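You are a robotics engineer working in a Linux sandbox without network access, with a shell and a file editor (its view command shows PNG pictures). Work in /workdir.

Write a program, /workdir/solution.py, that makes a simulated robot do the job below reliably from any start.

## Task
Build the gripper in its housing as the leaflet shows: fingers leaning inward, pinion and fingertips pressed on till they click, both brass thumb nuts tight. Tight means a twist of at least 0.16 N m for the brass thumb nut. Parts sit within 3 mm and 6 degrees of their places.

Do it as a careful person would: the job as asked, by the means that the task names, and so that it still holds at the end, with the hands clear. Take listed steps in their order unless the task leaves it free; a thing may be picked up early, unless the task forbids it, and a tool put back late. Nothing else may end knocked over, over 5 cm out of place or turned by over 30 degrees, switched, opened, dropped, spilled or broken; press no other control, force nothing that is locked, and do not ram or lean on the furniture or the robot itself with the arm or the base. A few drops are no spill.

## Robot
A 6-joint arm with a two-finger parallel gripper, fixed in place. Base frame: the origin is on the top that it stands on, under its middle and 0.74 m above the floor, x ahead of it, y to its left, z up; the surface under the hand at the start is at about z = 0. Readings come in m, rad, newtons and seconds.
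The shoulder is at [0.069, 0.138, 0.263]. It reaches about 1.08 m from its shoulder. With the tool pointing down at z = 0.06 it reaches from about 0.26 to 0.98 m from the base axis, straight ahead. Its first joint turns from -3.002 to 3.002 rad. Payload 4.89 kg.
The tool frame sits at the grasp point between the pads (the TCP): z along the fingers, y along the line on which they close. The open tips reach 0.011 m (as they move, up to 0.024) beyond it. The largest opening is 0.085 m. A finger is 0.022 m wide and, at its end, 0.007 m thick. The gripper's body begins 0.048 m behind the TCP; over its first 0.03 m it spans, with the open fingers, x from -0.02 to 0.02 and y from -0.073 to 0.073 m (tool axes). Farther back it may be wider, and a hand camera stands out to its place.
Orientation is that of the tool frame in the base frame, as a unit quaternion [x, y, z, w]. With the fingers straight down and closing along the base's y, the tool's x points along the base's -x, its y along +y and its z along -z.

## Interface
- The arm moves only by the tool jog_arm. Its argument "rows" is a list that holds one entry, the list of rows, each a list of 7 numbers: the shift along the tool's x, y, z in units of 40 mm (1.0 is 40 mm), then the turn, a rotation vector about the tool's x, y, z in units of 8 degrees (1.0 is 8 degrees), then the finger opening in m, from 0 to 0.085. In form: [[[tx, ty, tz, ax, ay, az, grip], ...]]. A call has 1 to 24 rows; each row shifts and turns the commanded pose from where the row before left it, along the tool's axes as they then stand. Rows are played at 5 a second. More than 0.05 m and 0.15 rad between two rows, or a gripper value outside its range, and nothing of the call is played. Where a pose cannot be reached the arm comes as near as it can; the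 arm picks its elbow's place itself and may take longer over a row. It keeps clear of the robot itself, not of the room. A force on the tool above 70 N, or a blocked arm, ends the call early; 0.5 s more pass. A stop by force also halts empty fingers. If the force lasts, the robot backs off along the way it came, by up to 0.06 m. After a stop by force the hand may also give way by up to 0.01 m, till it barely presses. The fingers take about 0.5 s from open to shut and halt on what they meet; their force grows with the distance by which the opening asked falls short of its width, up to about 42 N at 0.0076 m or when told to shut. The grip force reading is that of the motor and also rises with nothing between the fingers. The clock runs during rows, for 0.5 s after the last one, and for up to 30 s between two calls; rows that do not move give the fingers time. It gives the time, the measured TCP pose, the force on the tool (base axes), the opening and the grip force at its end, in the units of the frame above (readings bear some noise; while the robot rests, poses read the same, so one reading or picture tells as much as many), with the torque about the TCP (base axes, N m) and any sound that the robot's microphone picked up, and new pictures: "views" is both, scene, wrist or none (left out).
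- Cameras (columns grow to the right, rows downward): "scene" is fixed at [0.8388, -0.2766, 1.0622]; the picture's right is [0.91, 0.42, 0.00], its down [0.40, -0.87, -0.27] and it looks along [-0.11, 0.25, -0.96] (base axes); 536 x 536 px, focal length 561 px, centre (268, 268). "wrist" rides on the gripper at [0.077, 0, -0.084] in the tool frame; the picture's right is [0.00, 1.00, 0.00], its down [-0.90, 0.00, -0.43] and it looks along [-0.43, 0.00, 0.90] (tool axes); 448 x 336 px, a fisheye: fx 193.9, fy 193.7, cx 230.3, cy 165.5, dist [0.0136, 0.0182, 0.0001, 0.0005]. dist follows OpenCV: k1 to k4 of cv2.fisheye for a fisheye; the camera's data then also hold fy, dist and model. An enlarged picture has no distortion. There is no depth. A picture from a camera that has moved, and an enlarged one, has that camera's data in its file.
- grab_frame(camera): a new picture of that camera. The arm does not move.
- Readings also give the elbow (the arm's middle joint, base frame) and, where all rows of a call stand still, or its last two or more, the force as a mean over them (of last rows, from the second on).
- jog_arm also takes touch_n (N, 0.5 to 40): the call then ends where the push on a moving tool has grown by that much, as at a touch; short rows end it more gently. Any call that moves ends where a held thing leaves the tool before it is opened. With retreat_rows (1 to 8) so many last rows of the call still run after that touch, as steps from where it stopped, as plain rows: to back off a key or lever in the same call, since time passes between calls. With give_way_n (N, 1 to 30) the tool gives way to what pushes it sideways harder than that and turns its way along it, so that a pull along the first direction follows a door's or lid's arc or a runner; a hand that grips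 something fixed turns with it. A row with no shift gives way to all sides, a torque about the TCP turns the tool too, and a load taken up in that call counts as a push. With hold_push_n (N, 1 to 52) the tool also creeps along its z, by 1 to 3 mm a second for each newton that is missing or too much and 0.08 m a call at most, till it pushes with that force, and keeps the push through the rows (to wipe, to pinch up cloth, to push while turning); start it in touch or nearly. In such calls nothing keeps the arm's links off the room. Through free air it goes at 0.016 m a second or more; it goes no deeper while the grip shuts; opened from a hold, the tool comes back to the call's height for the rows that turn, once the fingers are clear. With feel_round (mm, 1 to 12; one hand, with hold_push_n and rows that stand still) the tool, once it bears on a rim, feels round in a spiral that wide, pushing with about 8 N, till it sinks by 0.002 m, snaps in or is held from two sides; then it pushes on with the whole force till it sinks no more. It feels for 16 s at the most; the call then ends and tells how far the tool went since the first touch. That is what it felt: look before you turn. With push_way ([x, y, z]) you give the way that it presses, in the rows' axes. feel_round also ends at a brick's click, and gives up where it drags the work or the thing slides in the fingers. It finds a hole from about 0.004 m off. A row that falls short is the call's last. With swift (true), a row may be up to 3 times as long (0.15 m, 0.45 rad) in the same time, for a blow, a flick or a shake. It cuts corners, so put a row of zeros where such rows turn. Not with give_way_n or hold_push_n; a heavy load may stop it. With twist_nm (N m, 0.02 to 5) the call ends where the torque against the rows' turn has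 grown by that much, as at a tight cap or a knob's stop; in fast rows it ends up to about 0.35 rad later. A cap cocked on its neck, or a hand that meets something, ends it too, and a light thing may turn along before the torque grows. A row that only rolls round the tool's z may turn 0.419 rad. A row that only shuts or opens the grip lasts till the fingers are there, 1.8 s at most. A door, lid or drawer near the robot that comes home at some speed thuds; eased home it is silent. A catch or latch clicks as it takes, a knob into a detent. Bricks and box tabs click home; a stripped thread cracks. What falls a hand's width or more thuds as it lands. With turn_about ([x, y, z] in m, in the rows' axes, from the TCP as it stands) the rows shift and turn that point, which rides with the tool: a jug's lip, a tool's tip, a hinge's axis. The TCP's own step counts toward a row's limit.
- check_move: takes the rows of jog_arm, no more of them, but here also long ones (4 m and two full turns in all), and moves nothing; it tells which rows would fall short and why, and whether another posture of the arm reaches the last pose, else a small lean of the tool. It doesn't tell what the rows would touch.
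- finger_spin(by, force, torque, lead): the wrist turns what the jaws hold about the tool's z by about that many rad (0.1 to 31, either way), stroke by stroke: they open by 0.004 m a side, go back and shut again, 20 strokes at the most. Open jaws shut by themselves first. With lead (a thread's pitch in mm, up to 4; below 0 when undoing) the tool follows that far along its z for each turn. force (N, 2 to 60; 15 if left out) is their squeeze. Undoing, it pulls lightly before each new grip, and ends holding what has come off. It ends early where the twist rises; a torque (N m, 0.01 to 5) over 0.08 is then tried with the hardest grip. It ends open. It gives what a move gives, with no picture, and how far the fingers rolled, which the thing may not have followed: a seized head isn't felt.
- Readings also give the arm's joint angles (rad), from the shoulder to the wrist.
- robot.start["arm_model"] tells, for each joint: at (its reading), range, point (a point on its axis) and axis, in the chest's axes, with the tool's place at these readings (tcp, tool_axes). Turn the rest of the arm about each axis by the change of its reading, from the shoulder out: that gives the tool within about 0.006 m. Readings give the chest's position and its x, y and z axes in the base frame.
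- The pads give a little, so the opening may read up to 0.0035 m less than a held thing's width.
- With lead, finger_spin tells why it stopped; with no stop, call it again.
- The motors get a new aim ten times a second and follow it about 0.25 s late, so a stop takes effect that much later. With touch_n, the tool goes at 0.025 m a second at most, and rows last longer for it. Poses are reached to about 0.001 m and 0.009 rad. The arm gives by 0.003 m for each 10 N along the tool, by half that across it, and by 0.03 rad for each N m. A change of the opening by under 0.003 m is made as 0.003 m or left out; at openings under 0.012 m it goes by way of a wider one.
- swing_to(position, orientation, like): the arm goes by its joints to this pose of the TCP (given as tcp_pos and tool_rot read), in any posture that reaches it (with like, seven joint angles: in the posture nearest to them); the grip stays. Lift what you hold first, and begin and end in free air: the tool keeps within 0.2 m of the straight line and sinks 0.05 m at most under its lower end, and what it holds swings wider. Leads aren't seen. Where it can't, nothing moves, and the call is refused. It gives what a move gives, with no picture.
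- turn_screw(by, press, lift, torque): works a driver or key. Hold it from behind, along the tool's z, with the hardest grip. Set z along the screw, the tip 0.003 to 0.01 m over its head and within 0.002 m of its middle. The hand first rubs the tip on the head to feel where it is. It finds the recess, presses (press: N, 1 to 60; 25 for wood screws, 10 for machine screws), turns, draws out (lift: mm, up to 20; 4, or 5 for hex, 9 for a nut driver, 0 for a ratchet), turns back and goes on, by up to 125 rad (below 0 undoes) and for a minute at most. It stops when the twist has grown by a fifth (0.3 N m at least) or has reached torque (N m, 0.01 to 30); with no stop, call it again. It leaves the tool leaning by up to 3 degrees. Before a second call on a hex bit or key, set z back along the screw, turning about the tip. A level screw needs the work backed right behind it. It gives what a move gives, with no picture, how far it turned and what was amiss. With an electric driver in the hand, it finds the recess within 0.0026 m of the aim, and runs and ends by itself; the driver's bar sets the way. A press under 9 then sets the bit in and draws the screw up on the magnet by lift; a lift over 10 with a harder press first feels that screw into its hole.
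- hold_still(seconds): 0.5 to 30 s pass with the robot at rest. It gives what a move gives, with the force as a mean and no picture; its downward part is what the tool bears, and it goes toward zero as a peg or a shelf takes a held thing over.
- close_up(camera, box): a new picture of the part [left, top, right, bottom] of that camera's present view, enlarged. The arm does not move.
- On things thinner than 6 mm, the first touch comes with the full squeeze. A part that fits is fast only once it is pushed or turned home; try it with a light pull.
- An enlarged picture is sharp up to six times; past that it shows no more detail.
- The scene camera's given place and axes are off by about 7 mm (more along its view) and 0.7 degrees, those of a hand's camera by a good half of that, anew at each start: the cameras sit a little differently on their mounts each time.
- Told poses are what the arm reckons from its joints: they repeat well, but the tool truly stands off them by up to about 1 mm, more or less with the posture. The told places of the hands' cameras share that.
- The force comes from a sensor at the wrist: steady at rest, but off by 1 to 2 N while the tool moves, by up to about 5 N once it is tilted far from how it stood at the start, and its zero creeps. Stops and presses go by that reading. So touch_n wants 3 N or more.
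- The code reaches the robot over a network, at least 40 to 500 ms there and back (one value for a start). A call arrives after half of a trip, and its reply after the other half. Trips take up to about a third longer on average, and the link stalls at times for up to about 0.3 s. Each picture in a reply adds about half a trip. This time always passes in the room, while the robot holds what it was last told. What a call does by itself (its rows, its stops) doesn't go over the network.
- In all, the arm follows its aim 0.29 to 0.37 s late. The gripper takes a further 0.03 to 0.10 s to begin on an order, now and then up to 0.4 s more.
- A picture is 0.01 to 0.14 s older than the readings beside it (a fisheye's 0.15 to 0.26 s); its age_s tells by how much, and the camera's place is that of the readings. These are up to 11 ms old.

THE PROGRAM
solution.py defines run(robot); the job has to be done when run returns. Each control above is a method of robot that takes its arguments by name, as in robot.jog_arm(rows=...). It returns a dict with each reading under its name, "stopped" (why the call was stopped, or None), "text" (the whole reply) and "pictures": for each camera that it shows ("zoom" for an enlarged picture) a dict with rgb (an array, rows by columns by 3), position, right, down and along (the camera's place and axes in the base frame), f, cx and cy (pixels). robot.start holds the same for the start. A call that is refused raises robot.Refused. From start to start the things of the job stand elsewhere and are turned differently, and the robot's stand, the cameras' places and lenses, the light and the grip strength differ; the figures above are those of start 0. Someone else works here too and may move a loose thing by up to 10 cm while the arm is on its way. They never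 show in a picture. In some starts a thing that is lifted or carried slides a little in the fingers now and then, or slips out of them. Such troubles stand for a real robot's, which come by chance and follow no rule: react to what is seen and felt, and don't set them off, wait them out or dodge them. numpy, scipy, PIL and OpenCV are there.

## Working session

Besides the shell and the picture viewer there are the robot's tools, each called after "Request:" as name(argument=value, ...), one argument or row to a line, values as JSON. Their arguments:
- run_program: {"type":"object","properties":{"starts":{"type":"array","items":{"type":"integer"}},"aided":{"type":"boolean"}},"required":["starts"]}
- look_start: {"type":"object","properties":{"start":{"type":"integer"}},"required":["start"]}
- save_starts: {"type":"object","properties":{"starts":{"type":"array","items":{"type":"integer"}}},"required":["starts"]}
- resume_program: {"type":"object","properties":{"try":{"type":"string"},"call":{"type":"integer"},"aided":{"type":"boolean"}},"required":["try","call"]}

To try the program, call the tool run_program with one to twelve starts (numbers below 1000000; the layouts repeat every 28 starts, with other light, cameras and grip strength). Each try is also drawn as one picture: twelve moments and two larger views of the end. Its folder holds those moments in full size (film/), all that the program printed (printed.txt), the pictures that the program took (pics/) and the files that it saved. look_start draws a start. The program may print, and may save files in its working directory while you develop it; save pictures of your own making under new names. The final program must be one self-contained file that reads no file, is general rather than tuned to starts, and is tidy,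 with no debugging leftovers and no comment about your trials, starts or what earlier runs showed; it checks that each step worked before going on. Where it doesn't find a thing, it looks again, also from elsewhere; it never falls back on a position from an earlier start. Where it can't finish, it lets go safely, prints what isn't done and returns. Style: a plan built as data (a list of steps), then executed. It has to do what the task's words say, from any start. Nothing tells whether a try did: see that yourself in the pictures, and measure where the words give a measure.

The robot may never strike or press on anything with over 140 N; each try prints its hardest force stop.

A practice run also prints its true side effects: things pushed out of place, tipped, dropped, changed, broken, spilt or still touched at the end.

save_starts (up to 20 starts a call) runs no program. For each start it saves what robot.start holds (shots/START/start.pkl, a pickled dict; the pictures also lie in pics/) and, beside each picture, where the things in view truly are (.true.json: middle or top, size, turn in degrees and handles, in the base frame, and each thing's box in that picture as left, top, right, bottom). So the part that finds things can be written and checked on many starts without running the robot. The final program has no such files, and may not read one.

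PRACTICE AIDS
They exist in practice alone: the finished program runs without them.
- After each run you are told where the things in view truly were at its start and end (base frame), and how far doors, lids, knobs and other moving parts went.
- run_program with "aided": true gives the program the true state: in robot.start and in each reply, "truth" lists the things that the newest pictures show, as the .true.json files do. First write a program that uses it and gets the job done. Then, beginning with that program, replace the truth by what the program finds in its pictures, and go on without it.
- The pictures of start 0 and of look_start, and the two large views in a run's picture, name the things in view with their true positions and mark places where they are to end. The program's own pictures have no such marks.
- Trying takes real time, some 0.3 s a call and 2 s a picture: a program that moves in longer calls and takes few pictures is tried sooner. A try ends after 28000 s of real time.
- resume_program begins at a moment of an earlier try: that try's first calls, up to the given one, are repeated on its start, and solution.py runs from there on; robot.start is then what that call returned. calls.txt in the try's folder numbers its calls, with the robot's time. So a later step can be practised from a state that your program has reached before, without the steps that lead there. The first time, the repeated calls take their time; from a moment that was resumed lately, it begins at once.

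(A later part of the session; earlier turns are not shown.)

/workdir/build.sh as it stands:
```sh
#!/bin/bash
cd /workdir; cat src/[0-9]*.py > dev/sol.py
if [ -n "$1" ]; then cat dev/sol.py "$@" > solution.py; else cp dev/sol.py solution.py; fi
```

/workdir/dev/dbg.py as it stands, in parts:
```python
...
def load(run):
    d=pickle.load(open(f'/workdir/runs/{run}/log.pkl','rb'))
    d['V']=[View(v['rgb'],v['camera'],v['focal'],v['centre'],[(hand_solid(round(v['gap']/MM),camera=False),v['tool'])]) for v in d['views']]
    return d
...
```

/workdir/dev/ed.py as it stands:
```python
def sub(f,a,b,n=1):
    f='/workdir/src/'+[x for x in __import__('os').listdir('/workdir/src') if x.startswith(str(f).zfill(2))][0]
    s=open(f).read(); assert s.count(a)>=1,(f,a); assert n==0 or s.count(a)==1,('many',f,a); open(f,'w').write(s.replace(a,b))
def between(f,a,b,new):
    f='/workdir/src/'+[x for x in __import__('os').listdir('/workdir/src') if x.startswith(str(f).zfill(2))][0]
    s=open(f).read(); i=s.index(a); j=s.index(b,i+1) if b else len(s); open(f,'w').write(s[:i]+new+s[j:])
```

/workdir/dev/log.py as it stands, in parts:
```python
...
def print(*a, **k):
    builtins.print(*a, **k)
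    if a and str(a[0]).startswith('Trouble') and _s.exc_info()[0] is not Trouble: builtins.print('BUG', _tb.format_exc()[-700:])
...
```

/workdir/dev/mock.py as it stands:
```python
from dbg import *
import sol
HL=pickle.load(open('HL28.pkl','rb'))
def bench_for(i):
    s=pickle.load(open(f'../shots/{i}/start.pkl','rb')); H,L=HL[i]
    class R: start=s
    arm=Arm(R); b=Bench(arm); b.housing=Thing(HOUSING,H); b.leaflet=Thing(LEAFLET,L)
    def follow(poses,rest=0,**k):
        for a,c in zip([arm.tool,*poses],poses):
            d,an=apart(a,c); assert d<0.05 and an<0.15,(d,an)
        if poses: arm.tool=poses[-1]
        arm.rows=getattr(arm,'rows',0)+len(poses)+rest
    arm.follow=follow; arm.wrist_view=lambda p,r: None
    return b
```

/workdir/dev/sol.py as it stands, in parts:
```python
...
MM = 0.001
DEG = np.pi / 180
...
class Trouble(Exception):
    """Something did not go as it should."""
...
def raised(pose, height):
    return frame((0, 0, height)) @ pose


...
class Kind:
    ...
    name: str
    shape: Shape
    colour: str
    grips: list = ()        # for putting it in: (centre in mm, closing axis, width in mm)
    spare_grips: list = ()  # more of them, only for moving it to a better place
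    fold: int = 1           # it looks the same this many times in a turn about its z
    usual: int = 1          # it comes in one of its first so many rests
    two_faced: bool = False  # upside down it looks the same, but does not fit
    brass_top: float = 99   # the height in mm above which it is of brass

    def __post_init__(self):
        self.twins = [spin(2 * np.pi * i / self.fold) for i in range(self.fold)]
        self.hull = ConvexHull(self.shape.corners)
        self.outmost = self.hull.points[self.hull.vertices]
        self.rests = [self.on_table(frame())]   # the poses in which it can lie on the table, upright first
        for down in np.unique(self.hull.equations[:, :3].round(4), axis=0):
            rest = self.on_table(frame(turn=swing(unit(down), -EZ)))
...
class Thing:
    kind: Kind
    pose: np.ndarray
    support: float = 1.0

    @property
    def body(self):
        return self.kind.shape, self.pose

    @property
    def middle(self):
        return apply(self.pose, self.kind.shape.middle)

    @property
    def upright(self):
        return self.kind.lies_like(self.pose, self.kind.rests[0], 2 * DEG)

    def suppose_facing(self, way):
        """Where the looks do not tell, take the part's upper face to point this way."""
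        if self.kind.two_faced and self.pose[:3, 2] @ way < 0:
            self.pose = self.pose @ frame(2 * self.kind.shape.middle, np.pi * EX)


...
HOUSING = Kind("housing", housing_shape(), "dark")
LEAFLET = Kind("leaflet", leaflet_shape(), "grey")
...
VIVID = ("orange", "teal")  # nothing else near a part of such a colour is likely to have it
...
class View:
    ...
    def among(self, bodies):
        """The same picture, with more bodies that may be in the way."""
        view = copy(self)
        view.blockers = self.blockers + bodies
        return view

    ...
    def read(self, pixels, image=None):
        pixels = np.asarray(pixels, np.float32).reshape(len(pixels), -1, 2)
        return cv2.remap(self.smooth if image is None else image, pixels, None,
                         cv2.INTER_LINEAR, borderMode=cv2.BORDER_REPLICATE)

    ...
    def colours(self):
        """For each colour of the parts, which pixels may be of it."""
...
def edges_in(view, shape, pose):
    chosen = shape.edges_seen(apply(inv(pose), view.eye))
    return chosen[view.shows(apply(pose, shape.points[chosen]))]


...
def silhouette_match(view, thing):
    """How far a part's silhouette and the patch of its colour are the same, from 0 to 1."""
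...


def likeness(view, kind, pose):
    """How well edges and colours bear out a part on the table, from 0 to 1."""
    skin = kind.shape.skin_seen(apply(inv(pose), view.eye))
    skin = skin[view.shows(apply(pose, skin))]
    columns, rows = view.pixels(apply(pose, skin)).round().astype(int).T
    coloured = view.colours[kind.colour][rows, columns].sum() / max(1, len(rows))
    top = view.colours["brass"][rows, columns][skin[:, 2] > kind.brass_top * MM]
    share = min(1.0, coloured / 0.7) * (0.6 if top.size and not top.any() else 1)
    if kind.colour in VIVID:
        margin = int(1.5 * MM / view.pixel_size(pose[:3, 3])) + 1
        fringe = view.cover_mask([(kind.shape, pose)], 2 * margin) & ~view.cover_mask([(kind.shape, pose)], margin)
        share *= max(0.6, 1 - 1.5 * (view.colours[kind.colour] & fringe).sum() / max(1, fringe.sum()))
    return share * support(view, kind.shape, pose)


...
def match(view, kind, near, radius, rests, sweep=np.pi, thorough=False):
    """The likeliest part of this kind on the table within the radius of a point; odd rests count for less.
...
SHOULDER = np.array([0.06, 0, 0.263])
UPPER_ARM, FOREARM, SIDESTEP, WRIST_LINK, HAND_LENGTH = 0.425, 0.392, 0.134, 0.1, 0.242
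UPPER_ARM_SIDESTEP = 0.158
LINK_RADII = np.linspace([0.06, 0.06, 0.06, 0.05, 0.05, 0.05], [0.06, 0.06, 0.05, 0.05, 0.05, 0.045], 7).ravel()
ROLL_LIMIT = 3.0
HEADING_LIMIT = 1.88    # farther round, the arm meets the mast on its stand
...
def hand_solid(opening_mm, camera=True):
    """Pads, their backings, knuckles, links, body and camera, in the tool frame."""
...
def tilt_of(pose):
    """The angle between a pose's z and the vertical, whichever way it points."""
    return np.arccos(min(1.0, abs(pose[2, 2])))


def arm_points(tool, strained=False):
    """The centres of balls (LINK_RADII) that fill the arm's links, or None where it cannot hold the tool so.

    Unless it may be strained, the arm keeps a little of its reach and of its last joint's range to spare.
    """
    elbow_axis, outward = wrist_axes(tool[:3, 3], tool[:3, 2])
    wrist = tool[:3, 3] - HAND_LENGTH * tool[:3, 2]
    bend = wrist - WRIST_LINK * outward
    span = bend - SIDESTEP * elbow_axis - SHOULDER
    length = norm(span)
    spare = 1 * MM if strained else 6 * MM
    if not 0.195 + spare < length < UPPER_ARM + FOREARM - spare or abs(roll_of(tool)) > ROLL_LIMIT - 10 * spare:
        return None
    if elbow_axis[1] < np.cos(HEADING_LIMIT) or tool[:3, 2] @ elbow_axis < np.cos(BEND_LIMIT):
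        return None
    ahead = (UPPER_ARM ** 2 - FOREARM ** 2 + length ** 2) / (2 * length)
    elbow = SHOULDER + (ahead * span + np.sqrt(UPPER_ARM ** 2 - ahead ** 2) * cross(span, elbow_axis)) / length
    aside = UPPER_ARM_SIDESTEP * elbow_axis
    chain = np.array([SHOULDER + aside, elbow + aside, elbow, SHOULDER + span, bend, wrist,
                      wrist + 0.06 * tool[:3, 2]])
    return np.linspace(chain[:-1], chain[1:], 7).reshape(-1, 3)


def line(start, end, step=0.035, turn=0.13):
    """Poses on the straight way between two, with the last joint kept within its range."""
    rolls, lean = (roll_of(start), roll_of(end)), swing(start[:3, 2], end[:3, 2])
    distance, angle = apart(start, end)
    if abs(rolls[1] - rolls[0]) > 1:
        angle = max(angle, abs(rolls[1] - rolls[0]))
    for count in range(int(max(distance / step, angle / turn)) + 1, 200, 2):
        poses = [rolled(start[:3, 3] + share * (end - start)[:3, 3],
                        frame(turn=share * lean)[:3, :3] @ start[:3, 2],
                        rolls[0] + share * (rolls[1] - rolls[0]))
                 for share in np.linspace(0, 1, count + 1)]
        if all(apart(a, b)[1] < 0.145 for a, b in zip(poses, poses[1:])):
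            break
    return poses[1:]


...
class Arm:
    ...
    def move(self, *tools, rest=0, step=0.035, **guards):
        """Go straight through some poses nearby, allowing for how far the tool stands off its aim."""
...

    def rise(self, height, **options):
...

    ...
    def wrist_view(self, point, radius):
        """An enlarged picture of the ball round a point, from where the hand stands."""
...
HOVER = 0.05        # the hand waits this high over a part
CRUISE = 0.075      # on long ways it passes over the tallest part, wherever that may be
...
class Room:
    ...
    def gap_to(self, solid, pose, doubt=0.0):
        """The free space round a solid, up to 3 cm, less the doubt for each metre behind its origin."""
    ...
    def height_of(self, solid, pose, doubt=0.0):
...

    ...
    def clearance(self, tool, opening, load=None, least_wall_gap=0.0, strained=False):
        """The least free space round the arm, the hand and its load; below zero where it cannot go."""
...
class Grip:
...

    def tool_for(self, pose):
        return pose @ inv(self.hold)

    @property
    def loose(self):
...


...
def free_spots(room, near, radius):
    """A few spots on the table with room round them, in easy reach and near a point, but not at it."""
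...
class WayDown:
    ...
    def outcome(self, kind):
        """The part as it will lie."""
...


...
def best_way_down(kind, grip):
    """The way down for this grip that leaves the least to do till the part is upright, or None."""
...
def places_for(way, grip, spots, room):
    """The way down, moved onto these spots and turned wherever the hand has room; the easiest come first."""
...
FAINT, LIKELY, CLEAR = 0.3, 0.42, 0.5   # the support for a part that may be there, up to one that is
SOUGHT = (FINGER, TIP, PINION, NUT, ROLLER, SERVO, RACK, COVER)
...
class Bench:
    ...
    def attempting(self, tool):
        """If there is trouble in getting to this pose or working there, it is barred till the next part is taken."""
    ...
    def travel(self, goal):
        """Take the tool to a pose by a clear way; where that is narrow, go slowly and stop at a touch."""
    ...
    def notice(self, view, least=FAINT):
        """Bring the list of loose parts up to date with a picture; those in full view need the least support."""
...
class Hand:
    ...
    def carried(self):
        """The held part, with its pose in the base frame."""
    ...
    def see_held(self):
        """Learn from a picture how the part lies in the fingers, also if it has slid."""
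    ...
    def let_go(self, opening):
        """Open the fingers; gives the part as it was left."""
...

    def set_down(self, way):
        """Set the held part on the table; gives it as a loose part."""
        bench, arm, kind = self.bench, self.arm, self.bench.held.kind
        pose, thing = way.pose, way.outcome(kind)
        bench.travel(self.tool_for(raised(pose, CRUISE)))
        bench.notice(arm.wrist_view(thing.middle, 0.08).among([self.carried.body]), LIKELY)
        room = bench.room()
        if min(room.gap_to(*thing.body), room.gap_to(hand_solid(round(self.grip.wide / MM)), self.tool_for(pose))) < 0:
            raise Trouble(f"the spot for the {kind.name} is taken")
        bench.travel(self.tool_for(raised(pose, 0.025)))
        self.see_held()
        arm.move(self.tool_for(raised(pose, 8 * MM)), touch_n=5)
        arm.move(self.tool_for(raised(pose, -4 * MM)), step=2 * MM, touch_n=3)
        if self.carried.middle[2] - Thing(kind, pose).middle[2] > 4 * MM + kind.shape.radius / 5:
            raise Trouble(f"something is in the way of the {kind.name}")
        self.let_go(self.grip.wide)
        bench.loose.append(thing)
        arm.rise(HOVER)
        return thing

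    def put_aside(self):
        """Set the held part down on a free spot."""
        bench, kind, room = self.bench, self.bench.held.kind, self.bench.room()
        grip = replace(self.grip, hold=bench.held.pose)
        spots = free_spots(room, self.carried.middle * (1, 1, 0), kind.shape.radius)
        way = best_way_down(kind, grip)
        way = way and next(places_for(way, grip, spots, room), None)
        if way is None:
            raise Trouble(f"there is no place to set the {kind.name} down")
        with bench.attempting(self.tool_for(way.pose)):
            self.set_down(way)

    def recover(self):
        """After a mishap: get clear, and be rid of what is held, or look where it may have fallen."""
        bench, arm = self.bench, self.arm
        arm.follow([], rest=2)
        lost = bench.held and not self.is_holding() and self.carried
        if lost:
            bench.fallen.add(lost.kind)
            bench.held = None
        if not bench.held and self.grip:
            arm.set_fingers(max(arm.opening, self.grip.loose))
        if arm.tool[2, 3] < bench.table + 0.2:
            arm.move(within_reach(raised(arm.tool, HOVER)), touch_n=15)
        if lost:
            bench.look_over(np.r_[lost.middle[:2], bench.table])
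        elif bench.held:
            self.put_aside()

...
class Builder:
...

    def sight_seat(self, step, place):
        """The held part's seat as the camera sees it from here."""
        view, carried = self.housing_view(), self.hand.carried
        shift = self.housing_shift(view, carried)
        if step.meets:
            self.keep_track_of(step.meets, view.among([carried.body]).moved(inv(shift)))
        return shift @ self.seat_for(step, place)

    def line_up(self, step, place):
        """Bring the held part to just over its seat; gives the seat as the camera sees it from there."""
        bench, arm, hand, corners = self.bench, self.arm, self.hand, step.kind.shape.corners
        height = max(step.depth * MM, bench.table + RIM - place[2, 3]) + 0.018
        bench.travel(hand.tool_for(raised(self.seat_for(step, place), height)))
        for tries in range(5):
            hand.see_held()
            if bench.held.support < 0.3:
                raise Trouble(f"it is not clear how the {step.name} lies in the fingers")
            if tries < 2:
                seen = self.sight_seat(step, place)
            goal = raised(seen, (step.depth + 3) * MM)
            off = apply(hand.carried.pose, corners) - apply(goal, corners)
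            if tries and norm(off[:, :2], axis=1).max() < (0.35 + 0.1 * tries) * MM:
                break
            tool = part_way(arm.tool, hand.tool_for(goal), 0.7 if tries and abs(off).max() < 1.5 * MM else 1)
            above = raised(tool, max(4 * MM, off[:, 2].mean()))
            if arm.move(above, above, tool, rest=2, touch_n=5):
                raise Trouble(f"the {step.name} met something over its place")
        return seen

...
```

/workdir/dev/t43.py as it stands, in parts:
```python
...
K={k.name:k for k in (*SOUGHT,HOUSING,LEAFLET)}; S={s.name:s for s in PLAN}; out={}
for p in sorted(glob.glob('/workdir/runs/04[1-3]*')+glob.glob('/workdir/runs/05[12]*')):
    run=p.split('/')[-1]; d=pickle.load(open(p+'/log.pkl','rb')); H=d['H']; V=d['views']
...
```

View /tmp/m.png

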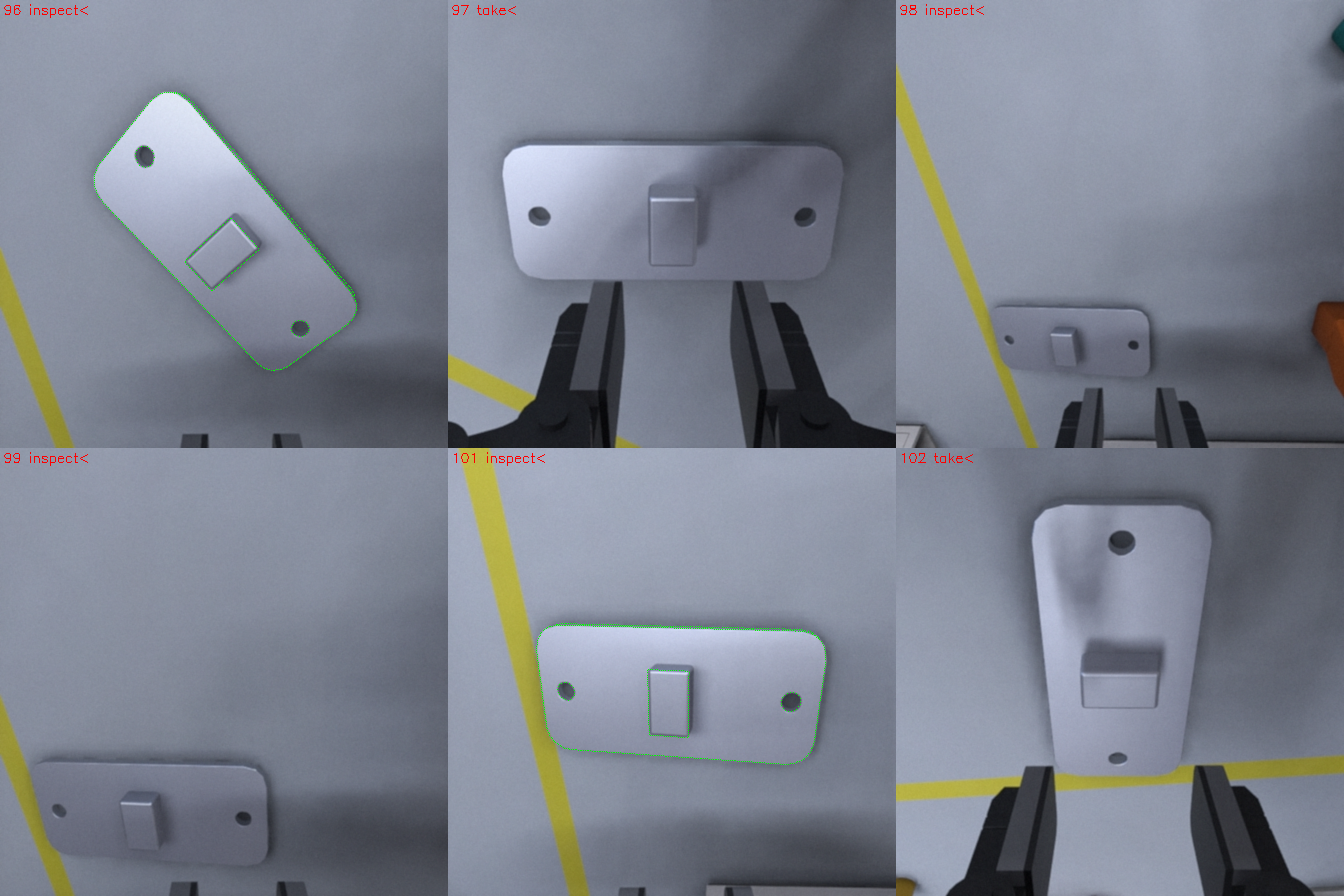

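```bash
cd /workdir/dev && cat > /tmp/e1.py <<'EOF'
from ed import *
sub(20,"    brass_top: float = 99   # the height in mm above which it is of brass","    brass_top: float = 0    # the height in mm above which it is of brass, if it is")
between(30,'''    coloured = view.colours[kind.colour][rows, columns].sum()''','''    if kind.colour in VIVID:
        margin''','''    share = min(1.0, view.colours[kind.colour][rows, columns].sum() / max(1, len(rows)) / 0.7)
    if kind.brass_top:
        top = skin[:, 2] > kind.brass_top * MM
        brass = view.colours["brass"][rows, columns][top] if top.any() else view.colours["yellow"][rows, columns]
        share *= 1 if brass.any() == top.any() else 0.6
''')
between(40,'''    aside = UPPER_ARM_SIDESTEP * elbow_axis''','''def line(''','''    aside, forearm_end = UPPER_ARM_SIDESTEP * elbow_axis, SHOULDER + span
    links = [(SHOULDER + aside, elbow + aside), (elbow + aside, elbow), (elbow, forearm_end),
             (forearm_end - MOTOR_CAP * elbow_axis, bend), (bend - MOTOR_CAP * outward, wrist),
             (wrist - MOTOR_CAP * tool[:3, 2], wrist + 0.06 * tool[:3, 2])]
    return np.linspace(*zip(*links), 7).reshape(-1, 3)


''')
sub(40,'''UPPER_ARM_SIDESTEP = 0.158
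''','''UPPER_ARM_SIDESTEP = 0.158
MOTOR_CAP = 0.035       # each link of the wrist reaches so far back past its joint, and its radius more
''')
between(80,'''    def set_down(self''','''    def recover''','''    def set_down(self, way):
        """Set the held part on the table; gives it as a loose part."""
        bench, arm, kind = self.bench, self.arm, self.bench.held.kind
        pose, thing, wide = way.pose, way.outcome(kind), hand_solid(round(self.grip.wide / MM))
        bench.travel(self.tool_for(raised(pose, CRUISE)))
        bench.notice(arm.wrist_view(thing.middle, 0.08).among([self.carried.body]), LIKELY)
        bench.travel(self.tool_for(raised(pose, 0.025)))
        self.see_held()
        room, tool = bench.room(), self.present_grip.tool_for(pose)
        if (min(room.gap_to(*thing.body), room.gap_to(wide, tool)) < 0
                or room.clearance(tool, self.grip.wide, strained=True) < -4 * MM):
            raise Trouble(f"there is no room at the spot for the {kind.name}")
        arm.move(self.tool_for(raised(pose, 8 * MM)), touch_n=5)
        arm.move(self.tool_for(raised(pose, -4 * MM)), step=2 * MM, touch_n=3)
        if min(room.height_of(*self.carried.body), room.height_of(wide, arm.tool)) > 4 * MM + kind.shape.radius / 5:
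            raise Trouble(f"something is in the way of the {kind.name}")
        self.let_go(self.grip.wide)
        bench.loose.append(thing)
        arm.rise(HOVER)
        return thing

    def put_aside(self):
        """Set the held part down on a free spot."""
        bench, kind, room, grip = self.bench, self.bench.held.kind, self.bench.room(), self.present_grip
        spots = free_spots(room, self.carried.middle * (1, 1, 0), kind.shape.radius)
        way = best_way_down(kind, grip)
        way = way and next(places_for(way, grip, spots, room), None)
        if way is None:
            raise Trouble(f"there is no place to set the {kind.name} down")
        with bench.attempting(self.tool_for(way.pose)):
            self.set_down(way)

''')
sub(80,'''    def tool_for(self, pose):
        return pose @ inv(self.bench.held.pose)
''','''    @property
    def present_grip(self):
        """The grip after any slide. One up between the fingers is left out: they then touch the table first."""
        hold = self.bench.held.pose.copy()
        hold[2, 3] = max(hold[2, 3], self.grip.hold[2, 3])
        return replace(self.grip, hold=hold)

    def tool_for(self, pose):
        return pose @ inv(self.bench.held.pose)
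''')
sub(80,'''            hand.see_held()
            if bench.held.support < 0.3:
                raise Trouble(f"it is not clear how the {step.name} lies in the fingers")
''','''            hand.see_held()
            if not self.is_held_well(step, place):
                raise Trouble(f"the {step.name} does not lie well in the fingers")
''')
sub(80,'''    def sight_seat(''','''    def is_held_well(self, step, place):
        """Whether the part lies so that the hand has room at its place, can push it and, if a nut, can turn it."""
        tool = self.hand.tool_for(place)
        free = self.bench.room().clearance(tool, self.hand.grip.loose, least_wall_gap=-0.01, strained=True)
        if step.fixing == "screw" and (free < 1.5 * MM or norm((tool - place)[:2, 3]) > 2 * MM):
            return False
        return self.bench.held.support > 0.3 and free > -0.5 * MM and tilt_of(tool) < 7 * DEG

    def sight_seat(''')
EOF
python -c "exec(open('/tmp/e1.py').read())" && cd .. && ./build.sh dev/log.py && python dev/lint.py && cd dev && cat > t44.py <<'EOF'
from dbg import *
import glob, sol
K={k.name:k for k in (*SOUGHT,HOUSING,LEAFLET)}
runs=sorted(glob.glob('/workdir/runs/04[1-3]*')+glob.glob('/workdir/runs/05[12]*'))
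for p in runs[int(sys.argv[1])::2]:
    run=p.split('/')[-1]; d=load(run); H=d['H']; out=[]; handled=set()
    for i,(v,m) in enumerate(zip(d['V'],d['views'])):
        if 'after' in m: handled.add(m['step'])
        if m['tag'].startswith('inspect') and m.get('found') and m['step'] not in handled:
            t=Thing(K[m['found'][0]],m['found'][1]); kind=t.kind
            w=v.among([(HOUSING.shape,H),(LEAFLET.shape,d['L'])]); near=np.r_[t.middle[:2],H[2,3]]; r=0.01+0.1*kind.shape.radius
            def merit(x): return x.support*len(edges_in(w,kind.shape,x.pose))**0.2*(silhouette_match(w,x)**2 if kind.colour in VIVID else 1)
            a=match(w,kind,near,r,kind.rests[:kind.usual],thorough=True); b=match(w,kind,near,r,kind.rests[kind.usual:],thorough=True)
            out.append('%s %.2f'%(kind.name[-5:],merit(b)/merit(a)))
    print(run,' '.join(out),flush=True)
EOF
(timeout 560 python t44.py 0 > /tmp/a.txt &  timeout 560 python t44.py 1 > /tmp/b.txt; wait; cat /tmp/a.txt /tmp/b.txt | sort -n)
```

```text
stored only set()
unknown attr set()
long [] lines 2191
041_start63 servo 0.43 inion 0.90 rack 0.36 rack 0.32 plate 0.55 b nut 0.46 b nut 0.40 inger 0.03 inger 0.11 ertip 0.57 ertip 0.52
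042_start68 servo 0.49 inion 0.90 rack 0.43 rack 0.40 plate 0.67 b nut 0.53 b nut 0.53 inger 0.08 inger 0.06 ertip 0.42 ertip 0.43
042_start69 servo 0.43 inion 0.90 rack 0.33 rack 0.29 plate 0.51 b nut 0.47 b nut 0.50 inger 0.04 inger 0.04 ertip 0.44 ertip 0.43
042_start70 servo 0.59 inion 0.90 rack 0.29 rack 0.36 plate 0.56 b nut 0.52 b nut 0.44 inger 0.04 inger 0.04 inger 6.18 ertip 0.39 ertip 0.64
042_start71 servo 0.41 inion 0.90 rack 0.60 rack 0.39 plate 0.59 b nut 0.49 b nut 0.59 inger 0.19 inger 0.07 ertip 0.47 ertip 0.54
043_start72 servo 0.39 inion 0.90 rack 0.58 rack 0.30
043_start74 servo 0.36 inion 0.90 rack 0.38 rack 0.35 plate 0.55 plate 0.54 b nut 0.43 b nut 0.44 inger 0.13 inger 0.11 ertip 0.34 ertip 0.44 ertip 0.60
043_start75 servo 0.43 inion 0.90 rack 0.38 rack 0.55 plate 0.55 b nut 0.43 b nut 0.44 inger 0.04 inger 0.16 ertip 0.44 ertip 0.57
043_start76 servo 0.39 inion 0.90 rack 0.49 rack 0.33 plate 0.49 b nut 0.53 b nut 0.54 inger 0.15 inger 0.14 ertip 0.54 ertip 0.63
043_start77 servo 0.50 inion 0.90 rack 0.38 rack 0.32 plate 0.67 b nut 0.52 b nut 0.49 inger 0.04 inger 0.04 ertip 0.60 ertip 0.66
051_start78 servo 0.38 inion 0.90 rack 0.42 rack 0.44 plate 0.71 b nut 0.43 b nut 0.56 inger 0.05 inger 0.12 ertip 0.49 ertip 0.40
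052_start80 servo 0.64 inion 0.90 rack 0.29 rack 0.37 plate 0.51 plate 0.44 b nut 0.41 b nut 0.47 inger 0.12 inger 0.05 ertip 0.53 ertip 0.53
052_start81 servo 0.52 inion 0.90 rack 0.31 rack 0.42 plate 0.52 plate 0.41 b nut 0.52 b nut 0.42 inger 0.04 inger 0.03 ertip 0.56 ertip 0.32
052_start82 servo 0.44 inion 0.90 rack 0.38 rack 0.40 plate 0.37 b nut 0.49 b nut 0.52 inger 0.06 inger 0.03 ertip 0.43 ertip 0.59
052_start83 servo 0.44 inion 0.90 rack 0.27 rack 0.34 plate 0.44 b nut 0.47 b nut 0.49 inger 0.03 inger 0.03 ertip 0.60 ertip 0.51
```

```bash
cd /workdir; cat build.sh; ls src dev runs | tail -120; cat dev/t8.py; cat dev/t42.py
```

```text
#!/bin/bash
cd /workdir; cat src/[0-9]*.py > dev/sol.py
if [ -n "$1" ]; then cat dev/sol.py "$@" > solution.py; else cp dev/sol.py solution.py; fi
t38.py
t39.py
t4.py
t40.py
t41.py
t42.py
t43.py
t44.py
t5.py
t6.py
t7.py
t8.py
t8b.py
t9.py
upto.py
vis.py

runs:
003_start0
004_start0
005_start8
006_start8
007_start7
008_start11
008_start2
008_start23
008_start8
009_start23
010_start23
011_start23
012_start23
013_start23
014_start23
015_start23
016_start0
016_start11
016_start18
016_start2
016_start23
016_start26
017_start8
018_start8
019_start8
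020_start8
021_start8
022_start21
023_start21
024_start0
024_start21
026_start0
026_start21
027_start21
028_start30
029_start30
030_start28
030_start39
030_start45
030_start51
031_start39
032_start39
033_start30
034_start30
035_start30
036_start30
037_start57
037_start59
037_start60
037_start61
038_start62
038_start63
038_start65
038_start66
039_start63
040_start0
040_start23
040_start62
040_start63
041_start63
042_start68
042_start69
042_start70
042_start71
043_start72
043_start74
043_start75
043_start76
043_start77
044_start75
045_start57
045_start60
045_start61
045_start62
045_start66
045_start68
045_start70
045_start71
045_start72
045_start74
045_start76
046_start72
047_start78
051_start78
052_start80
052_start81
052_start82
052_start83

src:
00_head.py
10_shapes.py
20_kinds.py
30_vision.py
40_body.py
50_arm.py
60_room.py
65_grips.py
70_bench.py
75_plan.py
80_work.py
90_run.py
from mock import *
off=int(sys.argv[1])
for i in [int(a) for a in sys.argv[2:]] or range(28):
    b=bench_for(i); H=b.housing.pose; t=time.time()
    b.loose=[true_thing(x,off if x['name']=='fingertip' else 0) for x in truth(i) if x['name'] in NAME and x['name']!='roller']
    for th in b.loose: th.pose[2,3]+=H[2,3]
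    out=[]
    for n,st in enumerate(PLAN):
        kind=st.kind; seat=H@frame(np.array(st.at)*MM,st.yaw*DEG*EZ)
        c=[x for x in b.loose if x.kind is kind]
        if not c: out.append(kind.name[-3:]+'?'); continue
        th=c[0]; room=b.room(th); s=kind.name[-3:]
        for k in range(4):
            try: g,p=next_move(th,seat,room)
            except Trouble as e: s+='FAIL'; break
            gap=min(room.gap_to(hand_solid(round(g.wide/MM)),raised(g.tool_for(th.pose),h),.06) for h in (0,.025,.05))/MM
            if gap<5: s+='[%.1f]'%gap
            if p is None: s+='(%d)'%(g.width*1000); break
            s+='>%d/%d'%(round(tilt_of(g.tool_for(th.pose))/DEG),round(tilt_of(g.tool_for(p.pose))/DEG)); th.pose=p.outcome(kind).pose
        b.loose.remove(th); b.fitted.append(Thing(kind,seat)); out.append(s)
    print(i,' '.join(out),'%.0fs'%(time.time()-t),flush=True)
from dbg import *
HL=pickle.load(open('HLall.pkl','rb'))
class Fake:
    class Refused(Exception): pass
    def __init__(s,st): s.start=st; s.tool=frame(st['tcp_pos'],Rotation.from_quat(st['tool_rot']).as_rotvec()); s.rows=0
    def jog_arm(s,rows,**k):
        for r in rows[0]:
            assert norm(r[:3])*0.04<=0.05 and norm(r[3:6])*8*DEG<=0.15,r
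            s.tool=s.tool@frame(np.array(r[:3])*0.04,np.array(r[3:6])*8*DEG); s.rows+=1
        return dict(tcp_pos=s.tool[:3,3],tool_rot=Rotation.from_matrix(s.tool[:3,:3]).as_quat(),finger_gap=r[6],stopped=None)
part=int(sys.argv[1])
for n,(s,(H,L,*_)) in enumerate(HL.items()):
    if n%2!=part: continue
    st=pickle.load(open(f'/workdir/shots/{s}/start.pkl','rb')); t0=time.time()
    arm=Arm(Fake(st)); b=Bench(arm); b.housing,b.leaflet=Thing(HOUSING,H),Thing(LEAFLET,L); arm.opening=WIDEST
    arm.come_round(); room=b.room(); log=''
    for lean, roll in ((0, -2.4), (0.4, -1.6), (0, -0.8), (-0.3, 0), (0, 0.8), (0.4, 1.6), (0, 2.4)):
        tool=b.sighting(apply(H,(0,0,0.07)),0.24,lean,roll)
        if room.clearance(tool,arm.gap)<0.015: log+='-'; continue
        try: b.travel(tool); log+='o'
        except Trouble as e: log+='X'
    if log!='ooooooo': print(s%28,s,log,arm.robot.rows,'%.0f s'%(time.time()-t0),flush=True)
print('done')
```

```bash
cd /workdir; wc -l src/*
```

```text
    91 src/00_head.py
   222 src/10_shapes.py
   117 src/20_kinds.py
   430 src/30_vision.py
   100 src/40_body.py
    97 src/50_arm.py
   142 src/60_room.py
   232 src/65_grips.py
   268 src/70_bench.py
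    32 src/75_plan.py
   432 src/80_work.py
    28 src/90_run.py
  2191 total
```

```bash
cd /workdir; ./build.sh dev/log.py; cd dev; (timeout 560 python t8.py 0 > /tmp/t8_0.txt 2>&1 &) ; timeout 560 python t42.py 0 > /tmp/t42_0.txt 2>&1; cat /tmp/t42_0.txt; cat /tmp/t8_0.txt
```

```text
18 942 ooo-ooo 86 0 s
20 20 ooo-ooo 91 0 s
27 923 ooo-ooo 92 0 s
done
```

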